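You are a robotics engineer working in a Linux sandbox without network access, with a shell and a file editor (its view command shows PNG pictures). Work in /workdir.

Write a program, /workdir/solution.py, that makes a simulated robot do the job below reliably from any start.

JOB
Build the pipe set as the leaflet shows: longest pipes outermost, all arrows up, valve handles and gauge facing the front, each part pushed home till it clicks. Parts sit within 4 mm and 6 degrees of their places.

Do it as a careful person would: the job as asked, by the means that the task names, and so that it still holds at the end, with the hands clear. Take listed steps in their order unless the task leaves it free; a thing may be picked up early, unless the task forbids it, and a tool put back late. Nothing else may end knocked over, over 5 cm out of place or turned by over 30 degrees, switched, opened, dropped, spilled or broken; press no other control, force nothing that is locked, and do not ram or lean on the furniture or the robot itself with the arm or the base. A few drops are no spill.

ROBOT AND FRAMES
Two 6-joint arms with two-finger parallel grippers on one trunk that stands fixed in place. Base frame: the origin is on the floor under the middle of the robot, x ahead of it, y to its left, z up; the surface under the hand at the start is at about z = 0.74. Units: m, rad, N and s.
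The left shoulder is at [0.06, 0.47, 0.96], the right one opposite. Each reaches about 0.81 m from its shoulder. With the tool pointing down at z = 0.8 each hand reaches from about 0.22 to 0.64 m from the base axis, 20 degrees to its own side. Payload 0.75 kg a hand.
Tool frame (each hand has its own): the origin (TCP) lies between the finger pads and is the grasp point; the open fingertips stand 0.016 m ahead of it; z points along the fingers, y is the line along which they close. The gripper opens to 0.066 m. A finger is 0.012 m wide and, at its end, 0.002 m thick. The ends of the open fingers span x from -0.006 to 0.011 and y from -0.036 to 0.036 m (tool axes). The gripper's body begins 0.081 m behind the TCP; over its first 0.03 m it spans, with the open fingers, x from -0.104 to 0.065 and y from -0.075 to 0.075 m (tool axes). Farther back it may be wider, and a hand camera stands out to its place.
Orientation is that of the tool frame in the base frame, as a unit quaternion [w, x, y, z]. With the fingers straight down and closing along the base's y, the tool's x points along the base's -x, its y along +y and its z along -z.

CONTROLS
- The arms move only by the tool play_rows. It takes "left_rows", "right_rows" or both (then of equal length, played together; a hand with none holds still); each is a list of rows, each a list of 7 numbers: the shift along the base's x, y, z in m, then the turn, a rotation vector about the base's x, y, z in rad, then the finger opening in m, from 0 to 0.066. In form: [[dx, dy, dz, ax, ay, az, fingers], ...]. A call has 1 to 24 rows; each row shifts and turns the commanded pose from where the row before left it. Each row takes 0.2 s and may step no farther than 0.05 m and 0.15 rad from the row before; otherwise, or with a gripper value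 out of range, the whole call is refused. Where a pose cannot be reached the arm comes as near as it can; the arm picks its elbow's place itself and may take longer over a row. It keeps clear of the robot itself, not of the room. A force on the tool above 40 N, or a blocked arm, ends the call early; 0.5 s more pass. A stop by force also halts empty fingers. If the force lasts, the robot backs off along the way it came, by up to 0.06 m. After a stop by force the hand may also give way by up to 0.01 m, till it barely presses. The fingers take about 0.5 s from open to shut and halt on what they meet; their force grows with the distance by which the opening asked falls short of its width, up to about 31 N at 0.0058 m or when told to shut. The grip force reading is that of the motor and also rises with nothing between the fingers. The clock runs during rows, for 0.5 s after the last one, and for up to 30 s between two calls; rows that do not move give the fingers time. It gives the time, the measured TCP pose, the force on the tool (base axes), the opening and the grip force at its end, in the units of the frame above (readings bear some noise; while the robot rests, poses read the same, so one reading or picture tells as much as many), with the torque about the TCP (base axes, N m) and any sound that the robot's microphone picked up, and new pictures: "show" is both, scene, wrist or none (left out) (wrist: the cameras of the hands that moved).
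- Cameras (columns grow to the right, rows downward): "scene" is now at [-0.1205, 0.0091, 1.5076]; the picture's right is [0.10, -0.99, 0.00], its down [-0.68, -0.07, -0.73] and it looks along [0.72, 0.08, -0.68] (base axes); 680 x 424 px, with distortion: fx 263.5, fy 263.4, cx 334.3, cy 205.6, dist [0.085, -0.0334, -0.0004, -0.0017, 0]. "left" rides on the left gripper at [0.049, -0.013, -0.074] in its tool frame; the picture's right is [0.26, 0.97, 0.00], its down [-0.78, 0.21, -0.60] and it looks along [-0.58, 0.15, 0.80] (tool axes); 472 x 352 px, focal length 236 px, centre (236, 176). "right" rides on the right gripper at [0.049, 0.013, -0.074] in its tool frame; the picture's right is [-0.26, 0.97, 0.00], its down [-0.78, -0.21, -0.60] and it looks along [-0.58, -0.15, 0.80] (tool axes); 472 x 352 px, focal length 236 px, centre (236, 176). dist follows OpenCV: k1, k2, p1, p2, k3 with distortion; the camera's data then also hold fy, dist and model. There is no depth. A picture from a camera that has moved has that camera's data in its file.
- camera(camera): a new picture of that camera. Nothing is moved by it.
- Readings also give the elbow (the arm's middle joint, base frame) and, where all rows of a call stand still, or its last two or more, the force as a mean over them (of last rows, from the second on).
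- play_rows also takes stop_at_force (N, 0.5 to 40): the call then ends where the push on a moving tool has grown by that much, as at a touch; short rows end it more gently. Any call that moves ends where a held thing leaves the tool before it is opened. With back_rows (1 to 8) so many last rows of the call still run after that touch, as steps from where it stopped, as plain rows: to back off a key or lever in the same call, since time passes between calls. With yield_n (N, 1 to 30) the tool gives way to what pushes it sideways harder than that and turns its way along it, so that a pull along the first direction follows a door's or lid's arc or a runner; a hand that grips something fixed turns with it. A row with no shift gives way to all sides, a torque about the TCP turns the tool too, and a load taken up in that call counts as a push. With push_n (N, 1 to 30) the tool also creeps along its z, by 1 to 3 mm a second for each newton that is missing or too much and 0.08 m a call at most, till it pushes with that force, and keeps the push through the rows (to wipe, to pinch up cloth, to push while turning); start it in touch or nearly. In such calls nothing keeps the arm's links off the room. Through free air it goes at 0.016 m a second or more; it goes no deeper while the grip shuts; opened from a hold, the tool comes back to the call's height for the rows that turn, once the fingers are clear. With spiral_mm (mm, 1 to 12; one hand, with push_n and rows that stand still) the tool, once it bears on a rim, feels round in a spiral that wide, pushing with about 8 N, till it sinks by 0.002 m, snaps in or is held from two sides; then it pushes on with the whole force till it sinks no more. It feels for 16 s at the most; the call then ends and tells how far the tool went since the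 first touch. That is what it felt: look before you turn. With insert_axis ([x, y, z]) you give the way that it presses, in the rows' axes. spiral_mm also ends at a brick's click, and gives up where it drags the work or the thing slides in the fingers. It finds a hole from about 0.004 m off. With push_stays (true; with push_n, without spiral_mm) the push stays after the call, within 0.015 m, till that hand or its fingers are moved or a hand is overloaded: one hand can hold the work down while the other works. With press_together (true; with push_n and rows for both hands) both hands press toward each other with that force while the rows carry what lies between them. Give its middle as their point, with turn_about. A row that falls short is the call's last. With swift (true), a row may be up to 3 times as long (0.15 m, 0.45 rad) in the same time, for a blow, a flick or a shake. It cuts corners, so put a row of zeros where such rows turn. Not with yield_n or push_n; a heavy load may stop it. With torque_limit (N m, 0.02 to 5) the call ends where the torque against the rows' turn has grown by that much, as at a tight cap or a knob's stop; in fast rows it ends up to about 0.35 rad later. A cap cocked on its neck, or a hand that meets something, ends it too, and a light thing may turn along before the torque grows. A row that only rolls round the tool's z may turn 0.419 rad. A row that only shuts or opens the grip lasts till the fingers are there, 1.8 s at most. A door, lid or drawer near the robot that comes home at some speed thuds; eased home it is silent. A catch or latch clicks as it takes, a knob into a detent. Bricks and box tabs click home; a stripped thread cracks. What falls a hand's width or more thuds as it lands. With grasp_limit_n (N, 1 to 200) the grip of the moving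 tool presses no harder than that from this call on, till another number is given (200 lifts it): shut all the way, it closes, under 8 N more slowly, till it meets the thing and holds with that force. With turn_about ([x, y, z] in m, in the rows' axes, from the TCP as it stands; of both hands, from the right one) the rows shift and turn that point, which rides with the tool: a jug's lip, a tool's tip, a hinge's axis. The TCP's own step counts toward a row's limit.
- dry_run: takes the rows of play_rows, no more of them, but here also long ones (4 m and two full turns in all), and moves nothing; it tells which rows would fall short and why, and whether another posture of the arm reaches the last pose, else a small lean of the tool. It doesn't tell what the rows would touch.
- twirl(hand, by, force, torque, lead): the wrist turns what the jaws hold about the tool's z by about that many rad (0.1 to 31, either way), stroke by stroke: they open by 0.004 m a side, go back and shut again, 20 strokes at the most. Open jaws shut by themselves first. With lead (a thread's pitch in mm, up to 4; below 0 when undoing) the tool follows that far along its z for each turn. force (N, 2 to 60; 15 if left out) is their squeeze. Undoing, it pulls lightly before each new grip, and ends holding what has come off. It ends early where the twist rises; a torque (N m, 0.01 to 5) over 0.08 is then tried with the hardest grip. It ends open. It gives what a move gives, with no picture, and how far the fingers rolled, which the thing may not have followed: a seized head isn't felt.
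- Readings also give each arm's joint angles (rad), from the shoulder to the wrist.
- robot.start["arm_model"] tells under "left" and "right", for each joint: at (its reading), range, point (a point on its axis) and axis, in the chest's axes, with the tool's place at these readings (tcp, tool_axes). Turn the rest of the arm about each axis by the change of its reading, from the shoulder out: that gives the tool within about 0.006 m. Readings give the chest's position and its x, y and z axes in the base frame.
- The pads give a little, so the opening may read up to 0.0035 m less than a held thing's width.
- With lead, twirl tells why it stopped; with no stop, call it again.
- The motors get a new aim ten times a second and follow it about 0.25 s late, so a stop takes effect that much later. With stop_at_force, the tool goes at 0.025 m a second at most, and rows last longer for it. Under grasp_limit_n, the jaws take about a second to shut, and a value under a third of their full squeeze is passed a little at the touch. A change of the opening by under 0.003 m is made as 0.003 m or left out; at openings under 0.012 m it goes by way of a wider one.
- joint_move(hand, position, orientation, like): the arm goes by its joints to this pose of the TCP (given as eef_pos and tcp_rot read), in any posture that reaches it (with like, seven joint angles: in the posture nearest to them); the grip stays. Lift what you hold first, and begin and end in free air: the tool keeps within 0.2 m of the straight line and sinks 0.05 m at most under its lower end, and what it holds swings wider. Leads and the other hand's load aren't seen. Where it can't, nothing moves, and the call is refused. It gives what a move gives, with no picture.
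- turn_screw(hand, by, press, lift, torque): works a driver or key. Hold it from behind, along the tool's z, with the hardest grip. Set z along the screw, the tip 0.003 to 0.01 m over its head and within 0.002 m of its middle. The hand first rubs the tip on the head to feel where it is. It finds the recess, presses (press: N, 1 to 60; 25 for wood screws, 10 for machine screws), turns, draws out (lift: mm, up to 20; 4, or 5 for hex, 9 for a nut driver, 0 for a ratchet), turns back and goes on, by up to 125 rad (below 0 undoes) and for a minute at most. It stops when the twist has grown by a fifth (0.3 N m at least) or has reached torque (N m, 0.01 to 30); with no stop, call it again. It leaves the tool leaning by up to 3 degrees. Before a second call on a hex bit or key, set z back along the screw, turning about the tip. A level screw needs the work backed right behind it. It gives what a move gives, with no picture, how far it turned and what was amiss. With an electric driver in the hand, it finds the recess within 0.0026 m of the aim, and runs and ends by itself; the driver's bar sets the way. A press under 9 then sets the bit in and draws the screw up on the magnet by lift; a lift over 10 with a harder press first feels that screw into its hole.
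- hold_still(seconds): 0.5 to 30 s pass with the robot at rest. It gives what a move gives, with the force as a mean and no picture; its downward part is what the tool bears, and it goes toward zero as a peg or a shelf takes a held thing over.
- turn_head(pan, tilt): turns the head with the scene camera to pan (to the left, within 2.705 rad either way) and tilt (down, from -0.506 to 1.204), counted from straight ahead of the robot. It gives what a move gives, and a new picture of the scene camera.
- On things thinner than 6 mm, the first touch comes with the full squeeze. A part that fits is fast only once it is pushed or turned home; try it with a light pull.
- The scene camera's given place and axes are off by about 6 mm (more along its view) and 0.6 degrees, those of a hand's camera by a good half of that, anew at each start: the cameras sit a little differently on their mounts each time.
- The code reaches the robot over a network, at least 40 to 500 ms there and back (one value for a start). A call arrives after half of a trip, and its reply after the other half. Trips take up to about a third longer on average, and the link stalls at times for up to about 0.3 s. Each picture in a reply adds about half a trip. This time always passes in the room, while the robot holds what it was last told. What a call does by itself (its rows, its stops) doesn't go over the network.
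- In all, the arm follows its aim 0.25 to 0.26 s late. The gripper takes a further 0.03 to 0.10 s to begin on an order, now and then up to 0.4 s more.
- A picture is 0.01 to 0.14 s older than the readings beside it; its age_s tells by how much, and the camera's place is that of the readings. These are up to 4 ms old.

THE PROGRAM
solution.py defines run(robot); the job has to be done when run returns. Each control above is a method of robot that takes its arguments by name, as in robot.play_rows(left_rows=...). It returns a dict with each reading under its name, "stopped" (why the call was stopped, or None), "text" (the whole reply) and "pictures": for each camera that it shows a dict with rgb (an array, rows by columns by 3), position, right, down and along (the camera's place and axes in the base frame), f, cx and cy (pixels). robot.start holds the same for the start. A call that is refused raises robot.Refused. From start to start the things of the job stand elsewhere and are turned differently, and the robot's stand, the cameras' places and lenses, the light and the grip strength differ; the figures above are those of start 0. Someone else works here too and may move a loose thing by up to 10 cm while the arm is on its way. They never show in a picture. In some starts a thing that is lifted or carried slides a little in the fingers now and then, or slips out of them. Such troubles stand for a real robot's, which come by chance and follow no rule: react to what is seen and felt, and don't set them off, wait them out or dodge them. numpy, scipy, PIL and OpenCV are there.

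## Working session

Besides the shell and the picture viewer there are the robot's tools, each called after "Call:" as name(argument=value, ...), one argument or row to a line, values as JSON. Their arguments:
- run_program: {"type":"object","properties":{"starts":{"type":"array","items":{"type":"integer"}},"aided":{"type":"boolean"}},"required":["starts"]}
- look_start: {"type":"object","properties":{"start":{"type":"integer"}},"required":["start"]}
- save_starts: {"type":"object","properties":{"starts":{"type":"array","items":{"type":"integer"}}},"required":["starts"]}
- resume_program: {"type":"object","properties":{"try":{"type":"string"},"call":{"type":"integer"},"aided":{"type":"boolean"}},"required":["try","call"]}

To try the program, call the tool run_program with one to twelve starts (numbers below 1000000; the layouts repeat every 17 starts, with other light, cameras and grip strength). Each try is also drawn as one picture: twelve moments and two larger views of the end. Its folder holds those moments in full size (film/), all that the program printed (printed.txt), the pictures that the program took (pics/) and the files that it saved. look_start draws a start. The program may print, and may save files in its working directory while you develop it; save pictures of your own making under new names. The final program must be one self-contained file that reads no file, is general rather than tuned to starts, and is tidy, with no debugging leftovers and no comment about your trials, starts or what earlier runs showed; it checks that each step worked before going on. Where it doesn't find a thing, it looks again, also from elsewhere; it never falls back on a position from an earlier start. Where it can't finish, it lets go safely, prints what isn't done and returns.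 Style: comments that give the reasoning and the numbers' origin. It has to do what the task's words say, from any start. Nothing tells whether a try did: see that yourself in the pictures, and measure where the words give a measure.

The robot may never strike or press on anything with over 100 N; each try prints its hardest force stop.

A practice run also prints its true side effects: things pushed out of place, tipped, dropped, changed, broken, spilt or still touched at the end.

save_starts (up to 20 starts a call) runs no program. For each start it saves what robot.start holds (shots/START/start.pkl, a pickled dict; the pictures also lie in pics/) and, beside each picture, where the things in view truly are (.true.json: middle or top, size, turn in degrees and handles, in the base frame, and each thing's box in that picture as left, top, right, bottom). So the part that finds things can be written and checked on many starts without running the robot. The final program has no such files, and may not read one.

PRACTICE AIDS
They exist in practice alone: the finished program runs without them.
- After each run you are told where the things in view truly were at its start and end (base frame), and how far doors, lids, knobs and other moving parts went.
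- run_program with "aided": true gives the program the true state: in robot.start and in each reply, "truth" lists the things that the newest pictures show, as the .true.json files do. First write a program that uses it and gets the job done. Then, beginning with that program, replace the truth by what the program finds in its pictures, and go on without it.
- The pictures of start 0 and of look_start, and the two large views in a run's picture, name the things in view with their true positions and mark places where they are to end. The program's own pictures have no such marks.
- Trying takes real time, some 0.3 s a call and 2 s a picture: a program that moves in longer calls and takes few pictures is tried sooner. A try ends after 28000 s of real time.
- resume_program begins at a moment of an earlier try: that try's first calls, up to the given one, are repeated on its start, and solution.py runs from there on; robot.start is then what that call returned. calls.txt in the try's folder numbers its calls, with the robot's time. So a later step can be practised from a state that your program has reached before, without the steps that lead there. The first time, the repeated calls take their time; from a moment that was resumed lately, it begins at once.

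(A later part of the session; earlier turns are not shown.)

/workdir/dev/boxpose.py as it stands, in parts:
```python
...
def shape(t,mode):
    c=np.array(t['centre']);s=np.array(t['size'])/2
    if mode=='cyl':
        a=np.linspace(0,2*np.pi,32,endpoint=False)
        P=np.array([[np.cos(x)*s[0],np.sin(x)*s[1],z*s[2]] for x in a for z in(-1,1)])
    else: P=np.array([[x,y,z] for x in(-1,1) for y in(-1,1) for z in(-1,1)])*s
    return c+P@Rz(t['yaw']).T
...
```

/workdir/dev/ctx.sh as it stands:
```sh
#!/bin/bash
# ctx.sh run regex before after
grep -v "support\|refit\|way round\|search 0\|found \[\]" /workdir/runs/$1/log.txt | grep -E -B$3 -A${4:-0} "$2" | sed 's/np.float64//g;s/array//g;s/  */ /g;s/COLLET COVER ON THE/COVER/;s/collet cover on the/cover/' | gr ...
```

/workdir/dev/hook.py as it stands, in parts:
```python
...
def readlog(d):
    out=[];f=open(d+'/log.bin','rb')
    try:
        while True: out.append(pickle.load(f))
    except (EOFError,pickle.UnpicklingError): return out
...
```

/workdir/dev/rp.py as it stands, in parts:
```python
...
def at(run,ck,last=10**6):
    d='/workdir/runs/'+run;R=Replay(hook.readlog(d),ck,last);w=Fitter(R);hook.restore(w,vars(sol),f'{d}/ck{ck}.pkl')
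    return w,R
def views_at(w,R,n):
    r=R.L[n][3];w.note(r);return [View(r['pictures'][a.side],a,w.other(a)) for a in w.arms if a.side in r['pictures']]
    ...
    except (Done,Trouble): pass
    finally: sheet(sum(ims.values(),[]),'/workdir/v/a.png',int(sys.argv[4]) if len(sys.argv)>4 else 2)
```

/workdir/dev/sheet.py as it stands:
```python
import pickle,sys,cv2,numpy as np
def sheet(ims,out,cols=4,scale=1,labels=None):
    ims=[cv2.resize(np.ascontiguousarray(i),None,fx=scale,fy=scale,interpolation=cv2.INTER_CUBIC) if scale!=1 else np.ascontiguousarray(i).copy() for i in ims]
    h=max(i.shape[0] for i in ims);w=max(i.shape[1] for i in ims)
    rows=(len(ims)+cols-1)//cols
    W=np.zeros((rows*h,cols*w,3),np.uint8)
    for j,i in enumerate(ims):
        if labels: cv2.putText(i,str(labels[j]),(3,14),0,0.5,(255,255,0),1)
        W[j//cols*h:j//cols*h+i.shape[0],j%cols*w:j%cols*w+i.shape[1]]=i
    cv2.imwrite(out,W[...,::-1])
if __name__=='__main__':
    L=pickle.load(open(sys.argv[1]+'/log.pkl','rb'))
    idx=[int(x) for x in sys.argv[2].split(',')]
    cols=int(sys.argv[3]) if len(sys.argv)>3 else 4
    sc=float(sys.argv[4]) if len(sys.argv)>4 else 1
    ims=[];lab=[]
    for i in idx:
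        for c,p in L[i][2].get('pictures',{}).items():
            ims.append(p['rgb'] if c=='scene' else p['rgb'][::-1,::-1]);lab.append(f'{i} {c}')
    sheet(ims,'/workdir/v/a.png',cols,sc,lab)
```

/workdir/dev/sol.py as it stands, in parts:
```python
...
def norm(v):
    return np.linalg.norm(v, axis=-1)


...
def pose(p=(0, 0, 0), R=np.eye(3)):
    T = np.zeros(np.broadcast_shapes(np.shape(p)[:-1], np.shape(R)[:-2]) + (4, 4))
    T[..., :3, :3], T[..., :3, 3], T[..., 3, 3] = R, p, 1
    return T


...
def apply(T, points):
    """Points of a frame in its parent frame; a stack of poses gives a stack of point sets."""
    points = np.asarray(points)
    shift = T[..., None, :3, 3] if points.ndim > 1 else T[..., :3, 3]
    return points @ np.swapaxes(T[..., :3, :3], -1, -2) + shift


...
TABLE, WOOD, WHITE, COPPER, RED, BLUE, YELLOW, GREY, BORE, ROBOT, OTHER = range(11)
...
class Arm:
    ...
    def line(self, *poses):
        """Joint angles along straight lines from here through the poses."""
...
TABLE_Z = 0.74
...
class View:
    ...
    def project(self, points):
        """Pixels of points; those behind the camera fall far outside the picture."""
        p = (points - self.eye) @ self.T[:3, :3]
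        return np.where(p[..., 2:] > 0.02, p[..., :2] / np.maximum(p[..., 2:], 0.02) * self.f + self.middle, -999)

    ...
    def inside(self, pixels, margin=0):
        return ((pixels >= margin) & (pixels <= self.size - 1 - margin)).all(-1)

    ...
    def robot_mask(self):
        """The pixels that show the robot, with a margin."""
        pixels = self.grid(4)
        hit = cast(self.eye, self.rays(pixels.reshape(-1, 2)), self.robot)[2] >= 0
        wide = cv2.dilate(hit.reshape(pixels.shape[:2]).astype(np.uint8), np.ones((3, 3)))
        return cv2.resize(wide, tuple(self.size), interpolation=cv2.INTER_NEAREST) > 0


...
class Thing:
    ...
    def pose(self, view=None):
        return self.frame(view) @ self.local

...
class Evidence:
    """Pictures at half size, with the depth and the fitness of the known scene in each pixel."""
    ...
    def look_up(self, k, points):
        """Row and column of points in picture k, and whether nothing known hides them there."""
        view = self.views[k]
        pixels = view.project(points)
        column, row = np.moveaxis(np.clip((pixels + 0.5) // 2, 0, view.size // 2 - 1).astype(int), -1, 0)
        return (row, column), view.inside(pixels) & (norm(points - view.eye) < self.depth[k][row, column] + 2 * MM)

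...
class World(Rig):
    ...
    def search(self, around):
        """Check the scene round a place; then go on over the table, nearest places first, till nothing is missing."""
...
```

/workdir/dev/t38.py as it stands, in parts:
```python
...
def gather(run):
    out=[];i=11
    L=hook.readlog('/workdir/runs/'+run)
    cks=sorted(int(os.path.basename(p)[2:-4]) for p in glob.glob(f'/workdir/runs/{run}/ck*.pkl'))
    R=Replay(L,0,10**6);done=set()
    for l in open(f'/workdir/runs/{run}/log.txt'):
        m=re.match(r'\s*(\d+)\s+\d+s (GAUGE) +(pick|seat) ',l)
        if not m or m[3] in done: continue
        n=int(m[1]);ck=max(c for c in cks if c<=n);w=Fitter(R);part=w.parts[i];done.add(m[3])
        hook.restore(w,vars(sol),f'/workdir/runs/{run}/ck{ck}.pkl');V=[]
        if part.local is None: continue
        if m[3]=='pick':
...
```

View /workdir/runs/025_start101/film.png

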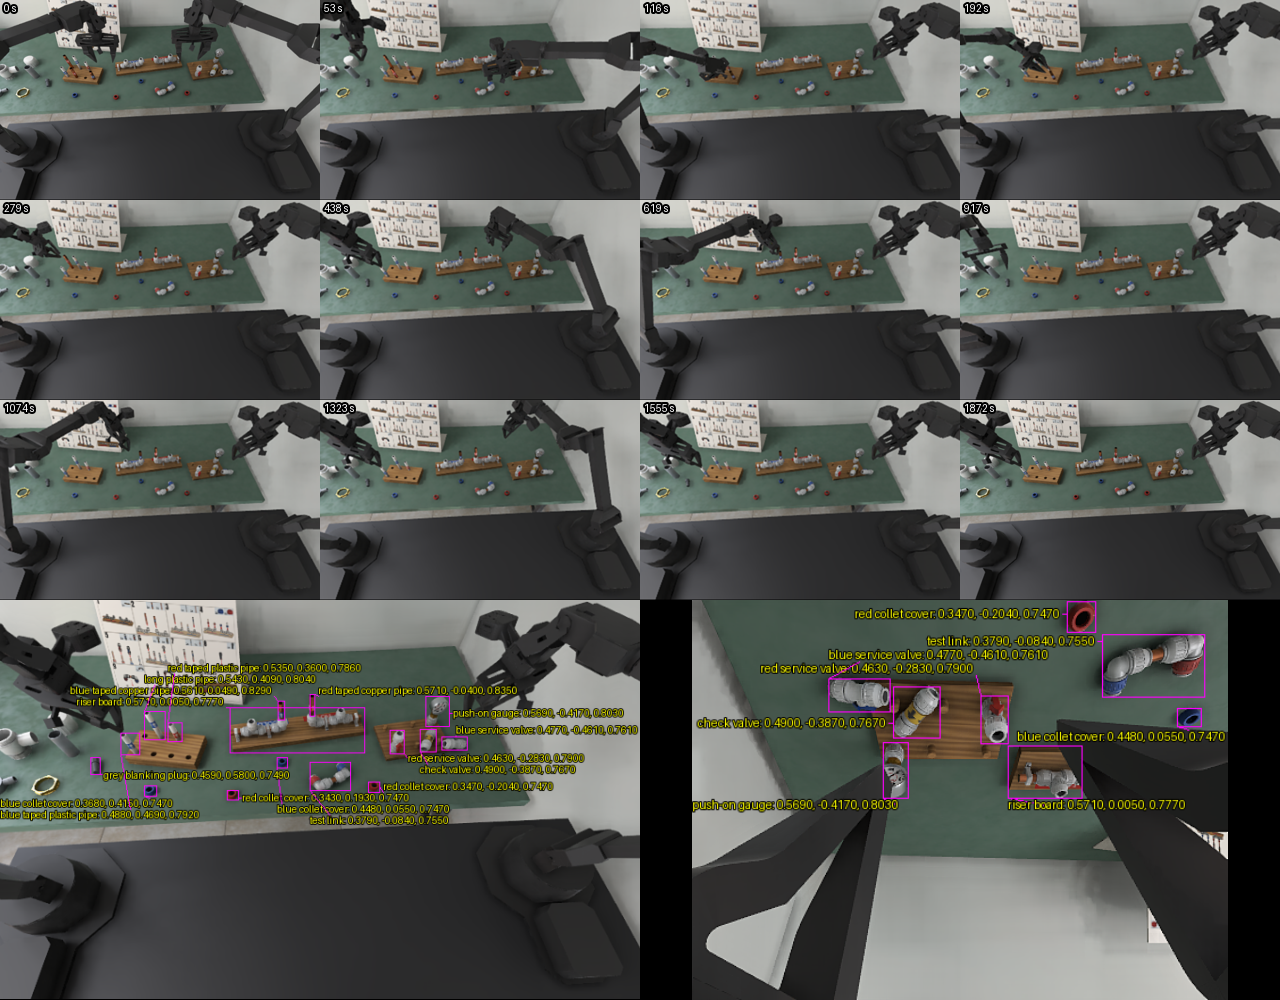

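```bash
cd /workdir/dev; grep -H "set down" /workdir/runs/02[345]*/log.txt | sed 's#/workdir/runs/##;s#/log.txt##' | sed 's/  */ /g' | cut -c1-110 | awk 'NR%2==0' | head -70; cat ds.py; cat t16.py
```

```text
023_start54: 43 127s set down [-1.8 1.8 0.3 0.3 0.1 -0.4] [-4.2 6.6 9.4]
023_start55: 184 432s set down [-1.8 -0.1 0.3 -0.2 0.3 0.1] [-3.4 -8.5 9.1]
023_start59: 269 697s set down [-1.7 1.5 0.4 0.3 -0.2 -0.1] [-7.2 7.2 6.3]
023_start60: 297 726s set down [-0.1 1. -0.3 0.4 0. 0.1] [-5.9 3.8 7.9]
023_start63: 469 1334s set down [-0.4 0.2 0.2 -0.2 -0. -0. ] [-1.6 -2.2 6.2]
023_start63: 507 1429s set down [ 0.4 0.8 -0.4 -0.1 0.2 0.1] [-1.3 -1.5 6.6]
023_start63: 587 1654s set down [ 0.1 -0.4 -0.2 -0.1 -0.1 -0.2] [3. 3.3 9. ]
023_start64: 221 575s set down [-0.5 1.8 -1.2 0.3 0.5 0.1] [-2.5 10.2 9.3]
023_start64: 329 820s set down [-0.6 1.7 0.7 0.5 0.4 0.1] [-0.5 1.5 4.5]
023_start64: 400 989s set down [-0.5 0. 1. -0.3 0.1 -0. ] [ 0.9 -0.7 7.9]
023_start64: 440 1087s set down [-0.9 -0.4 2. -0.1 0.1 -0. ] [-4.6 -6.6 6.9]
023_start64: 480 1174s set down [-1.4 0.4 1.7 0. 0.3 -0.1] [-0.5 0.6 6.4]
023_start64: 521 1267s set down [ 0.1 -0.2 1.5 -0.1 0. -0.1] [-1.7 -1. 5. ]
023_start64: 563 1370s set down [-0.8 -0.3 1.2 -0. 0.1 -0.2] [-1.7 -3.1 8. ]
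023_start64: 603 1468s set down [-1.2 -1. 1.5 -0.1 0.3 -0.4] [1.2 0.2 7.2]
023_start64: 643 1556s set down [-1.5 -0. 1.2 0.2 0.2 -0. ] [-4.7 -7.8 5.9]
024_start65: 331 807s set down [-0.2 -0.9 0. -0.2 -0.2 0.2] [ 0.1 -0.8 8.8]
024_start67: 523 1365s set down [ 1.3 -1.1 6.2 -0.2 0. 0.2] [-3.1 2. 1.5]
024_start68: 258 640s set down [-1.9 1.2 0.5 0.1 0.7 0. ] [-3. 6.4 7.3]
024_start71: 175 451s set down [ 0.1 -0.8 1.4 -0.2 0.2 -0.1] [-0.8 0.3 8.6]
024_start75: 133 384s set down [-1.9 -0.2 -0.7 0.2 0.3 -0.1] [-5.8 7.7 9. ]
024_start77: 290 711s set down [-0.3 -0.3 -0.6 -0.2 1. -0.4] [-1.7 -0.4 9.1]
024_start81: 360 1098s set down [ 0.1 0.6 1.8 0.2 0.2 -0.1] [-6.6 8.3 5.7]
025_start101: 104 302s set down [ 0.3 0.6 3.1 0.2 0. -0.2] [ 0. -1. 3.3]
025_start87: 46 131s set down [-0.6 -0.5 -1.1 0.4 -0.4 -0.1] [-5.9 7.1 12.9]
025_start88: 222 538s set down [ 0.8 -0.8 0.6 -0.4 -0. -0.3] [-0.9 -3.3 6.6]
025_start88: 540 1260s set down [-0.2 0.1 -0. -0. -0. -0.6] [-6.5 4.4 6.2]
025_start93: 293 734s set down [-1.1 3.3 -0.3 0.4 0.1 -0.1] [ 1.3 -0.5 8.5]
025_start98: 102 296s set down [-0.2 0.9 -0.7 0.5 -0. 0.1] [-6.4 7.6 9.3]
025_start98: 287 754s set down [-1.7 0.9 1. 0.3 0.2 -0.1] [-4.7 5.3 5.6]
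"""Development: load a log into Views."""
import sys; sys.path.insert(0,'/workdir/dev')
import pickle, numpy as np, cv2
import os,types
if os.environ.get('OWN'):
    sol=types.ModuleType('sol');sys.modules['sol']=sol
    exec(open(f'/workdir/runs/{sys.argv[1]}/solution.py').read().split("\nimport sys;sys.path")[0],vars(sol))
import sol
from sol import *
from sheet import sheet
np.set_printoptions(precision=3,suppress=True,linewidth=200)
class Fake:
    class Refused(Exception): pass
    def __init__(s,start): s.start=start
def load(run):
    L=pickle.load(open(f'/workdir/runs/{run}/log.pkl','rb'))
    rig=Rig(Fake(L[0][2]));V=[];truth={}
    for n,k,r in L:
        if 'left_eef_pos' in r: rig.note(r)
        for c,p in (r.get('pictures') or {}).items():
            if c!='scene' and n!='start':
                a=rig.arms[c=='right'];v=View(p,a,rig.other(a));v.truth=r.get('truth');V.append(v)
    return rig,V,L
RUNS={k:('013' if k<2 else '014' if k<10 else '015')+f'_start{k}' for k in range(17)}
def showerr(rig):
    for a in rig.arms: print('  ',a.side[0],'dq',np.degrees(a.errors[:6]),'mount',a.errors[6:9]*1000,np.degrees(a.errors[9:]))
def sifted(k):
    rig,V,L=load(RUNS[k]);E,H=pickle.load(open(f'/workdir/dev/cache/sift{k}.pkl','rb'))
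    for a,e in zip(rig.arms,E): a.errors=e
    for v in V: v.place()
    return rig,V,H
def truths(V):
    tr={}
    for v in V:
        for t in v.truth or []: tr[t['name']+str(t['centre'])]=t
    return list(tr.values())
def overlay(v,scene,wanted=None,scale=2,box=None,gap=2,flip=True):
    P,u,n,a,b,o=outline(v,wanted or scene,scene,gap)
    im=cv2.resize(v.rgb,None,fx=scale,fy=scale,interpolation=cv2.INTER_CUBIC)
    for x in (u+.5)*scale-.5: im[int(round(x[1])),int(round(x[0]))]=(255,0,255);im[int(round(x[1])),int(round(x[0]))+1]=(255,0,255)
    if box is not None:
        c,r=box;c=np.round((v.project(c)+.5)*scale).astype(int);r=int(r*scale)
        im=np.pad(im,((1000,1000),(1000,1000),(0,0)))[c[1]+1000-r:c[1]+1000+r,c[0]+1000-r:c[0]+1000+r]
    return im[::-1,::-1] if flip else im
COL=np.array([(0,110,0),(230,150,40),(255,255,255),(130,50,10),(255,0,0),(0,0,255),(255,255,0),(130,130,170),(0,0,0),(90,0,90),(255,150,200)])
def classes(v): return (v.arm.palette.likeness(v.rgb.astype(np.float32))@COL).astype(np.uint8)[::-1,::-1]
def rectify(v,T,x,z,y=0,k=6):
    """Picture resampled on the plane y=const of frame T; x,z ranges in mm."""
    X_,Z_=np.meshgrid(np.arange(x[0],x[1],1/k),np.arange(z[1],z[0],-1/k))
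    P=apply(T,np.stack([X_,0*X_+y,Z_],-1).reshape(-1,3)*MM);u=v.project(P).reshape(*X_.shape,2).astype(np.float32)
    return cv2.remap(v.rgb,u,None,cv2.INTER_CUBIC)
def ticks(im,x,z,k=6,step=10):
    im=np.ascontiguousarray(im)
    for a in range(-200,200,step):
        if x[0]<=a<x[1]: c=int((a-x[0])*k);im[::4,c]=(0,255,255);cv2.putText(im,str(a),(c+1,im.shape[0]-3),0,.35,(0,255,255))
        if z[0]<a<=z[1]: r=int((z[1]-a)*k);im[r,::4]=(0,255,255);cv2.putText(im,str(a),(1,r-1),0,.35,(0,255,255))
    return im
def world(k,things):
    L=pickle.load(open(f'/workdir/runs/{RUNS[k]}/log.pkl','rb'))
    w=World(Fake(L[0][2]),things);V=[]
    for n,kw,r in L[1:]:
        if 'left_eef_pos' in r: w.note(r)
        for c,p in (r.get('pictures') or {}).items():
            a=w.arms[c=='right'];v=View(p,a,w.other(a));v.truth=r.get('truth');V.append(v)
    return w,V
def topview(w,k=500):
    im=np.zeros((int(.85*k),int(1.7*k),3),np.uint8)+40
    px=lambda P:(np.clip(((.95-P[:,0])*k).astype(int),0,im.shape[0]-1),np.clip(((.85-P[:,1])*k).astype(int),0,im.shape[1]-1))
    P=w.strange[np.argsort(w.strange[:,2])]
    for p in P:
        r,c=px(p[None]);cv2.circle(im,(int(c[0]),int(r[0])),3,[int(x) for x in cv2.applyColorMap(np.uint8([[(p[2]-.74)*600]]),cv2.COLORMAP_JET)[0,0,::-1]],-1)
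    for t in w.scene:
        P=apply(t.pose(),t.shape.points);o=np.argsort(P[:,2]);r,c=px(P[o])
        for a in (0,-1): im[r+a,c]=im[r+a,c-1]=COL[t.shape.materials[o]]
    return im
from t15 import *
def loadf(k):
    L=pickle.load(open(f'/workdir/runs/{RUNS[k]}/log.pkl','rb'))
    w=Fitter(Fake(L[0][2]));P,w.table.local,w.strange,E=pickle.load(open(f'/workdir/dev/cache/found{k}.pkl','rb'))
    P=P[:3]+[P[i] for i in (3,4,5,6,9,10,11,12,13,14,15,16,7,8,17,18)]
    for s,p in zip(w.things,P): s.attach(w.table,p)
    return w
def fake(w,full):
    def advance(_,p,aside=False):
        t=time.process_time();s=''
        while not aside and (nb:=w.in_the_way(p)): advance(0,nb,True)
        try:
          for _ in range(8):
            m=w.next_move(p,aside,0);arm=m.arm;T=m.place@m.grip;op=m.opening
            q=joints_for(arm.side,T);sp=w.space(arm,[p],[]);g=apply(m.grip,[.003,0,.004])*1000
            s+=f" | {m.cost:.1f} {arm.side[0]} {m.kind} th{np.degrees(np.arctan2(-T[2,0],-T[2,2])):.0f} lw{leeway(q):.2f} rm{sp.room(q[None],op)[0]*1000:.0f}"+(f" h{g[2]:.0f}" if m.kind in('pick','take_over') else '')
            for a in w.arms: a.held=None
            if m.kind in('pick','take_over'):
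                arm.reading=q-arm.errors[:6];p.attach(arm,m.place);arm.held=p;arm.release=op;arm.width=m.width-.002
            else:
                p.attach(w.table,m.place)
                if m.kind=='seat' or aside: break
        except Trouble as e: s+=' FAIL '+str(e)
        for a in w.arms: a.held=None
        if not aside: p.parent=p.base;p.local=p.seat
        if full or aside or s.count('|')>3 or 'FAIL' in s or 'rm-' in s or time.process_time()-t>15: print(f'  {"ASIDE "*aside}{p.name[-16:]:16s} {time.process_time()-t:.0f}s',s,flush=True)
        return True
    w.advance=advance;w.slide_board=lambda g:w.board.attach(w.table,g)
if __name__=='__main__':
  G=None;sol.LOG=lambda *a:print(*[round(x,2) if isinstance(x,float) else x for x in a]);np.set_printoptions(precision=1)
  for k in map(int,sys.argv[1:]):
    w=loadf(k);print('start',k,flush=True);fake(w,len(sys.argv)==2)
    if G:
        for p,g in zip(w.parts,G): p.__dict__['grips']=g
    else:
        t=time.process_time();G=[p.grips for p in w.parts];print([g.T.shape[:2] for g in G],time.process_time()-t)
    t=time.process_time();[w.freedom(p,1,1) for p in w.parts];w.persist(w.place_board);w.sort_out();print('  room',round(time.process_time()-t))
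    for p in w.parts: w.advance(0,p)
    print('  cpu',round(time.process_time()-t))
```

```bash
cd /workdir/dev; cat > t50.py <<'EOF'
from rp import *
import glob,re
def surveyed(run):
    cks=sorted(int(re.search(r'ck(\d+)',f)[1]) for f in glob.glob(f'/workdir/runs/{run}/ck*.pkl'))
    ck=[c for c in cks if c>20][0];w,R=at(run,ck);V=[]
    for n in range(1,ck+1):
        r=R.L[n][3] if n in R.L else {}
        if len(r.get('pictures') or {})==2 and len(V)<24: V+=views_at(w,R,n)
    return w,V
def ortho(V,k=400):
    g=np.mgrid[.7:.12:-1/k,.7:-.7:-1/k].transpose(1,2,0);P=np.concatenate([g,0*g[...,:1]+TABLE_Z],-1);st=[]
    for v in V:
        u=v.project(P).astype(np.float32);im=cv2.remap(v.rgb,u,None,cv2.INTER_LINEAR).astype(np.float32)
        bad=(cv2.remap(v.robot_mask().astype(np.uint8),u,None,cv2.INTER_NEAREST)>0)|~v.inside(u);im[bad]=np.nan;st.append(im)
    return np.nan_to_num(np.nanmedian(st,0)).astype(np.uint8),lambda p:(int((.7-p[1])*k),int((.7-p[0])*k))
ALL={int(d.split('start')[1])%17:d.split('/')[-1] for d in sorted(glob.glob('/workdir/runs/02[345]_*'))}
if __name__=='__main__':
    import warnings;warnings.simplefilter('ignore');ims=[]
    for L in sorted(ALL):
        w,V=surveyed(ALL[L]);im,px=ortho(V,300);im=np.ascontiguousarray(im)
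        P=np.vstack([apply(t.pose(),t.shape.points) for t in w.scene])[:,:2];H=P[ConvexHull(P).vertices]
        cv2.polylines(im,[np.array([px(p) for p in H])],True,(255,255,0));cv2.line(im,px((.27,.45)),px((.27,-.45)),(255,0,255))
        cv2.putText(im,f'{L} {ALL[L]}',(4,12),0,.45,(0,255,255));ims.append(im)
    sheet(ims,'/workdir/v/a.png',3)
EOF
python3 t50.py; python3 -c "
import sys;sys.path.insert(0,'.')
from t50 import ALL;print(ALL)"
```

```text
{2: '025_start87', 3: '025_start88', 4: '025_start89', 5: '023_start56', 6: '023_start57', 7: '025_start92', 8: '025_start93', 9: '025_start94', 10: '025_start95', 11: '024_start79', 12: '025_start97', 13: '025_start98', 14: '024_start65', 15: '025_start100', 16: '025_start101', 0: '024_start68', 1: '025_start86'}
```

View /workdir/v/a.png

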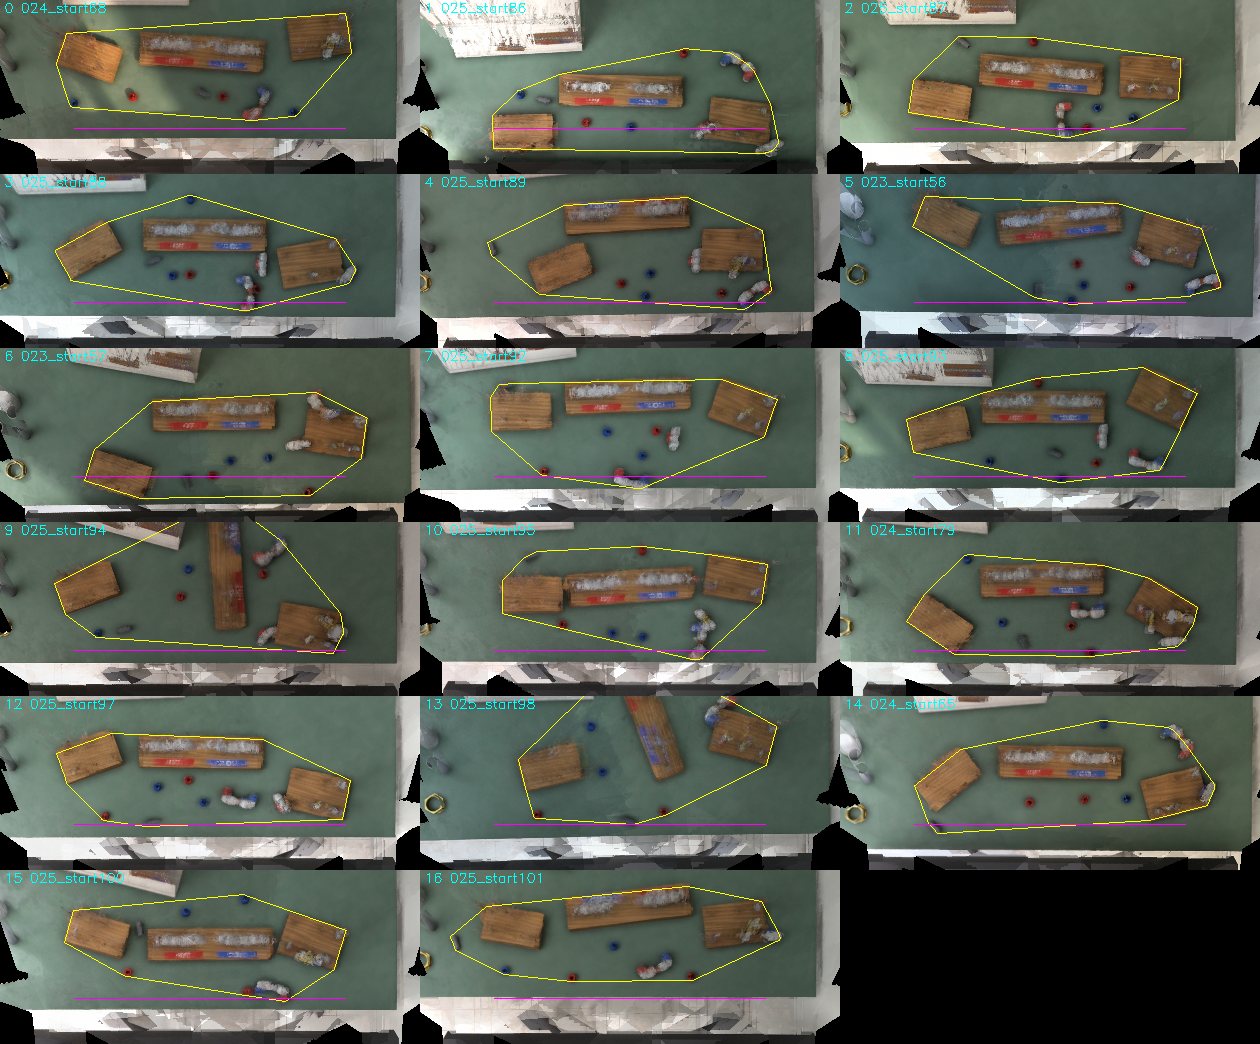

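```bash
cd /workdir/dev; grep -n "slipped" /workdir/runs/02[0-5]*/log.txt | sed 's#/workdir/runs/##' | cut -c1-100; ./ctx.sh 024_start79 "slipped" 8 3; ./ctx.sh 025_start86 "slipped" 8 6; cat > t51.py <<'EOF'
from t50 import *
for L in sorted(ALL):
    w,V=surveyed(ALL[L]);ev=Evidence(V,w.table,w.scene)
    xs=np.arange(.14,.36,.01);g=np.stack(np.meshgrid(xs,np.arange(-.45,.45,.015),[TABLE_Z],indexing='ij'),-1)[:,:,0]
    a=b=0
    for k,(seen,shown) in enumerate(zip(ev.seen,ev.shown)):
        at,vis=ev.look_up(k,g);a=a+(vis&(seen[at]==TABLE)).sum(1);b=b+vis.sum(1)
    near=min(apply(t.pose(),t.shape.points)[:,0].min() for t in w.scene)
    print(L,round(near,3),' '.join('%2d'%(99*x/max(y,1)) for x,y in zip(a,b)),b[::5])
EOF
python3 t51.py
```

```text
020_start37/log.txt:331: 402 1090s TROUBLE the part has slipped out
020_start39/log.txt:114: 137  359s TROUBLE the part has slipped out
020_start39/log.txt:325: 362  891s TROUBLE the part has slipped out
020_start49/log.txt:49:  73  232s TROUBLE the part has slipped out
020_start49/log.txt:188: 229  664s TROUBLE the part has slipped out
023_start60/log.txt:333: 394  944s TROUBLE the part has slipped out
023_start62/log.txt:313: 349  967s TROUBLE the part has slipped out
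024_start79/log.txt:331: 357  836s TROUBLE the part has slipped out
025_start86/log.txt:306: 365  948s TROUBLE the part has slipped out
 336 786s push 21 [ 0.3 -0.2 -1.1 0.1 -0.1 -0.1] [-4.6 5.8 24.6]
 340 791s check [-0. -0. 0.6 0.2 0.1 0.5]
 346 809s inspect 2 [ 1. -0. -0.7] [ 0. -0.1 -0.2]
 346 809s CHECK VALVE pick right 3.81 pitch 5 at [-0.5 7. 68. ] q [ 0.7 0.4 2.2 -0.4 0.8 1. ]
 353 828s at [ 0.2 0.5 -0.1 0. -0. 0. ] [ 4.4 3. -5.2]
 354 829s width 27.8 29.4 28.4
 356 832s CHECK VALVE seat right 2.39 pitch -90 at [ 4.2 -5.6 68.3] q [ 1.1 1.1 0.8 -2.2 0.6 -0.9]
 357 836s TROUBLE the part has slipped out
 358 837s heard thud
 359 838s resync right [ 0.1 0.2 -0.1 0.1 -0.2 0. ]
 371 866s search 1 5 [('check valve', None)]
 338 878s width 23.4 25.0 32.9
 340 881s GAUGE ASIDE set_down right 0.26 pitch 30 at [-0.5 -1.8 83.5] q [-0.2 0.4 2. 0.6 1. -2.2]
 345 898s set down [-0.8 0.5 0.6 -0.1 0.2 0.4] [-3.3 -0.3 8.3]
 356 926s inspect 2 [-2.5 -1.3 0.4] [ 8.8 -33. 176.5]
 356 926s BLUE SERVICE VALVE pick right 5.88 pitch 27 at [ 0. 6.8 14.2] q [-0.3 0.3 2.5 0.3 0.8 -2.5]
 361 940s at [ 0.8 0.2 -0.3 0.2 -0.1 0.3] [ 0.7 -2.4 1.9]
 362 941s width 28.1 29.4 32.5
 364 944s BLUE SERVICE VALVE take_over left 4.18 pitch 39 at [ 0. 0. 62.] q [-0.9 0.7 0.9 -0.5 1. 0.6]
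 365 948s TROUBLE the part has slipped out
 367 950s resync right [-0.7 0.1 0.1 0.5 0. 0.4]
 376 972s found [('blue service valve', ([ 266.2, -486.6, 755.4]))]
 380 982s inspect 2 [-0.4 0.2 -0.5] [-0. -1. -0.4]
 380 982s BLUE SERVICE VALVE pick right 5.73 pitch 11 at [ 4.9 4.9 20. ] q [-0.1 0.3 2.4 -0.1 0.8 -2.3]
 385 991s at [ 0.1 0.4 0.6 0.1 -0.1 -0. ] [0.6 0.6 2.1]
 386 992s width 28.3 29.4 32.9
0 0.298  0  0  0  0  0  0  0  0  0  0 28 98 99 99 99 99 98 97 96 98 96 98 [ 91 141 267 330 332]
1 0.19  0  0 16 94 98 94 94 98 94 94 96 96 95 95 89 92 95 97 94 96 95 95 [123 183 228 224 394]
2 0.243  0  0  0  0  0  0  0  0  0 58 96 98 97 96 96 96 95 95 94 94 97 97 [129 210 384 428 335]
3 0.243  0  0  0  0  0  0  0  0  0 84 97 98 99 98 98 99 96 97 97 96 95 92 [127 207 408 443 379]
4 0.248  0  0  0  0  0  0  0  0  0 27 94 99 99 98 98 97 97 96 94 94 94 94 [118 213 399 420 409]
5 0.264  0  0  0  0  0  0  0  0  0 12 80 99 99 98 98 97 97 97 96 96 94 99 [ 61 126 188  72  21]
6 0.198  0  0  0  0 23 97 97 97 98 95 97 97 93 96 97 92 97 94 97 96 95 95 [ 91 160 226 242 327]
7 0.232  0  0  0  0  0  0  0  0  0  2 96 98 94 97 96 97 97 99 99 97 98 98 [133 230 298 403 435]
8 0.25  0  0  0  0  0  0  0  0  0  0 89 94 98 97 97 98 98 95 95 95 96 97 [109 179 343 442 470]
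9 0.262  0  0  0  0  0  0  0  0  0  9 98 99 98 99 98 99 99 98 98 95 95 97 [ 71 120 267 295 260]
10 0.242  0  0  0  0  0  0  0  0  0  0 96 98 98 97 98 98 97 97 97 94 97 96 [ 98 158 317 394 420]
11 0.251  0  0  0  0  0  0  0  0  0 45 99 97 95 97 94 97 96 97 96 97 92 96 [ 78 133 313 331 319]
12 0.265  0  0  0  0  0  0  0  0  0 16 99 99 99 99 98 97 96 95 96 95 96 97 [114 219 411 432 307]
13 0.271  0  0  0  0  0  0  0  0  0 23 85 99 99 98 98 95 96 98 97 97 99 99 [ 90 187 343 401 470]
14 0.243  0  0  0  0  0 50 99 99 99 99 98 99 99 99 98 96 97 98 97 95 96 95 [ 68 102 256 278 231]
15 0.261  0  0  0  0  0  0  0  0  0  0 88 99 98 98 95 95 95 95 97 98 98 98 [116 204 373 405 514]
16 0.327  0  0  0  0  0  0  0  0  0  0  0  0  0  0 74 99 98 99 99 98 96 95 [127 196 400 452 458]
```

```bash
cd /workdir/dev; cat > t52.py <<'EOF'
import hook,glob,numpy as np,sys
EDGE={1:.165,6:.185,14:.19,16:.277,0:.243}
A=[]
for d in sorted(glob.glob('/workdir/runs/'+sys.argv[1])):
    L=hook.readlog(d);e=EDGE.get(int(d.split('start')[1])%17,.235);prev=L[0][3]
    for n,name,k,r in L[1:]:
        for s in('left','right'):
            if s+'_rows' in k and prev[s+'_gripper_width']>.008 and prev[s+'_gripper_force']>15:
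                rows=np.array(k[s+'_rows']);P=prev[s+'_eef_pos']+np.cumsum(rows[:,:3],0);sp=np.linalg.norm(rows[:,:3],axis=1)
                A+=[(p[0]-e,p[1],p[2]-.74,v) for p,v in zip(P,sp)]
                if r[s+'_gripper_width']<.008 and k[s+'_rows'][-1][6]==0: print(d[-11:],n,'from',prev[s+'_eef_pos'],'to',r[s+'_eef_pos'],'edge',e,len(rows))
        if 'left_eef_pos' in r: prev=r
A=np.array(A);w=A[:,3]/A[:,3].sum()
print('share of carried way with x-edge <',[(m,round(w[A[:,0]<m].sum(),3)) for m in(0,.03,.06,.1,.15)])
print('height >',[(m,round(w[A[:,2]>m].sum(),3)) for m in(.1,.15,.2,.25,.3,.4)], 'metres per run',A[:,3].sum()/len(glob.glob('/workdir/runs/'+sys.argv[1])))
EOF
python3 t52.py '02[345]_*'
```

```text
023_start60 394 from [0.2919, -0.3823, 0.8173] to [0.2929, -0.3826, 0.8489] edge 0.235 6
023_start62 349 from [0.3134, -0.4289, 0.7775] to [0.3138, -0.4283, 0.8134] edge 0.235 6
024_start79 357 from [0.3437, -0.3174, 0.8058] to [0.3524, -0.238, 0.9328] edge 0.235 23
025_start86 365 from [0.2344, -0.4725, 0.8046] to [0.3088, -0.4324, 0.8618] edge 0.165 15
share of carried way with x-edge < [(0, np.float64(0.004)), (0.03, np.float64(0.01)), (0.06, np.float64(0.03)), (0.1, np.float64(0.089)), (0.15, np.float64(0.178))]
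height > [(0.1, np.float64(0.894)), (0.15, np.float64(0.735)), (0.2, np.float64(0.482)), (0.25, np.float64(0.281)), (0.3, np.float64(0.119)), (0.4, np.float64(0.016))] metres per run 15.500160052578414
```

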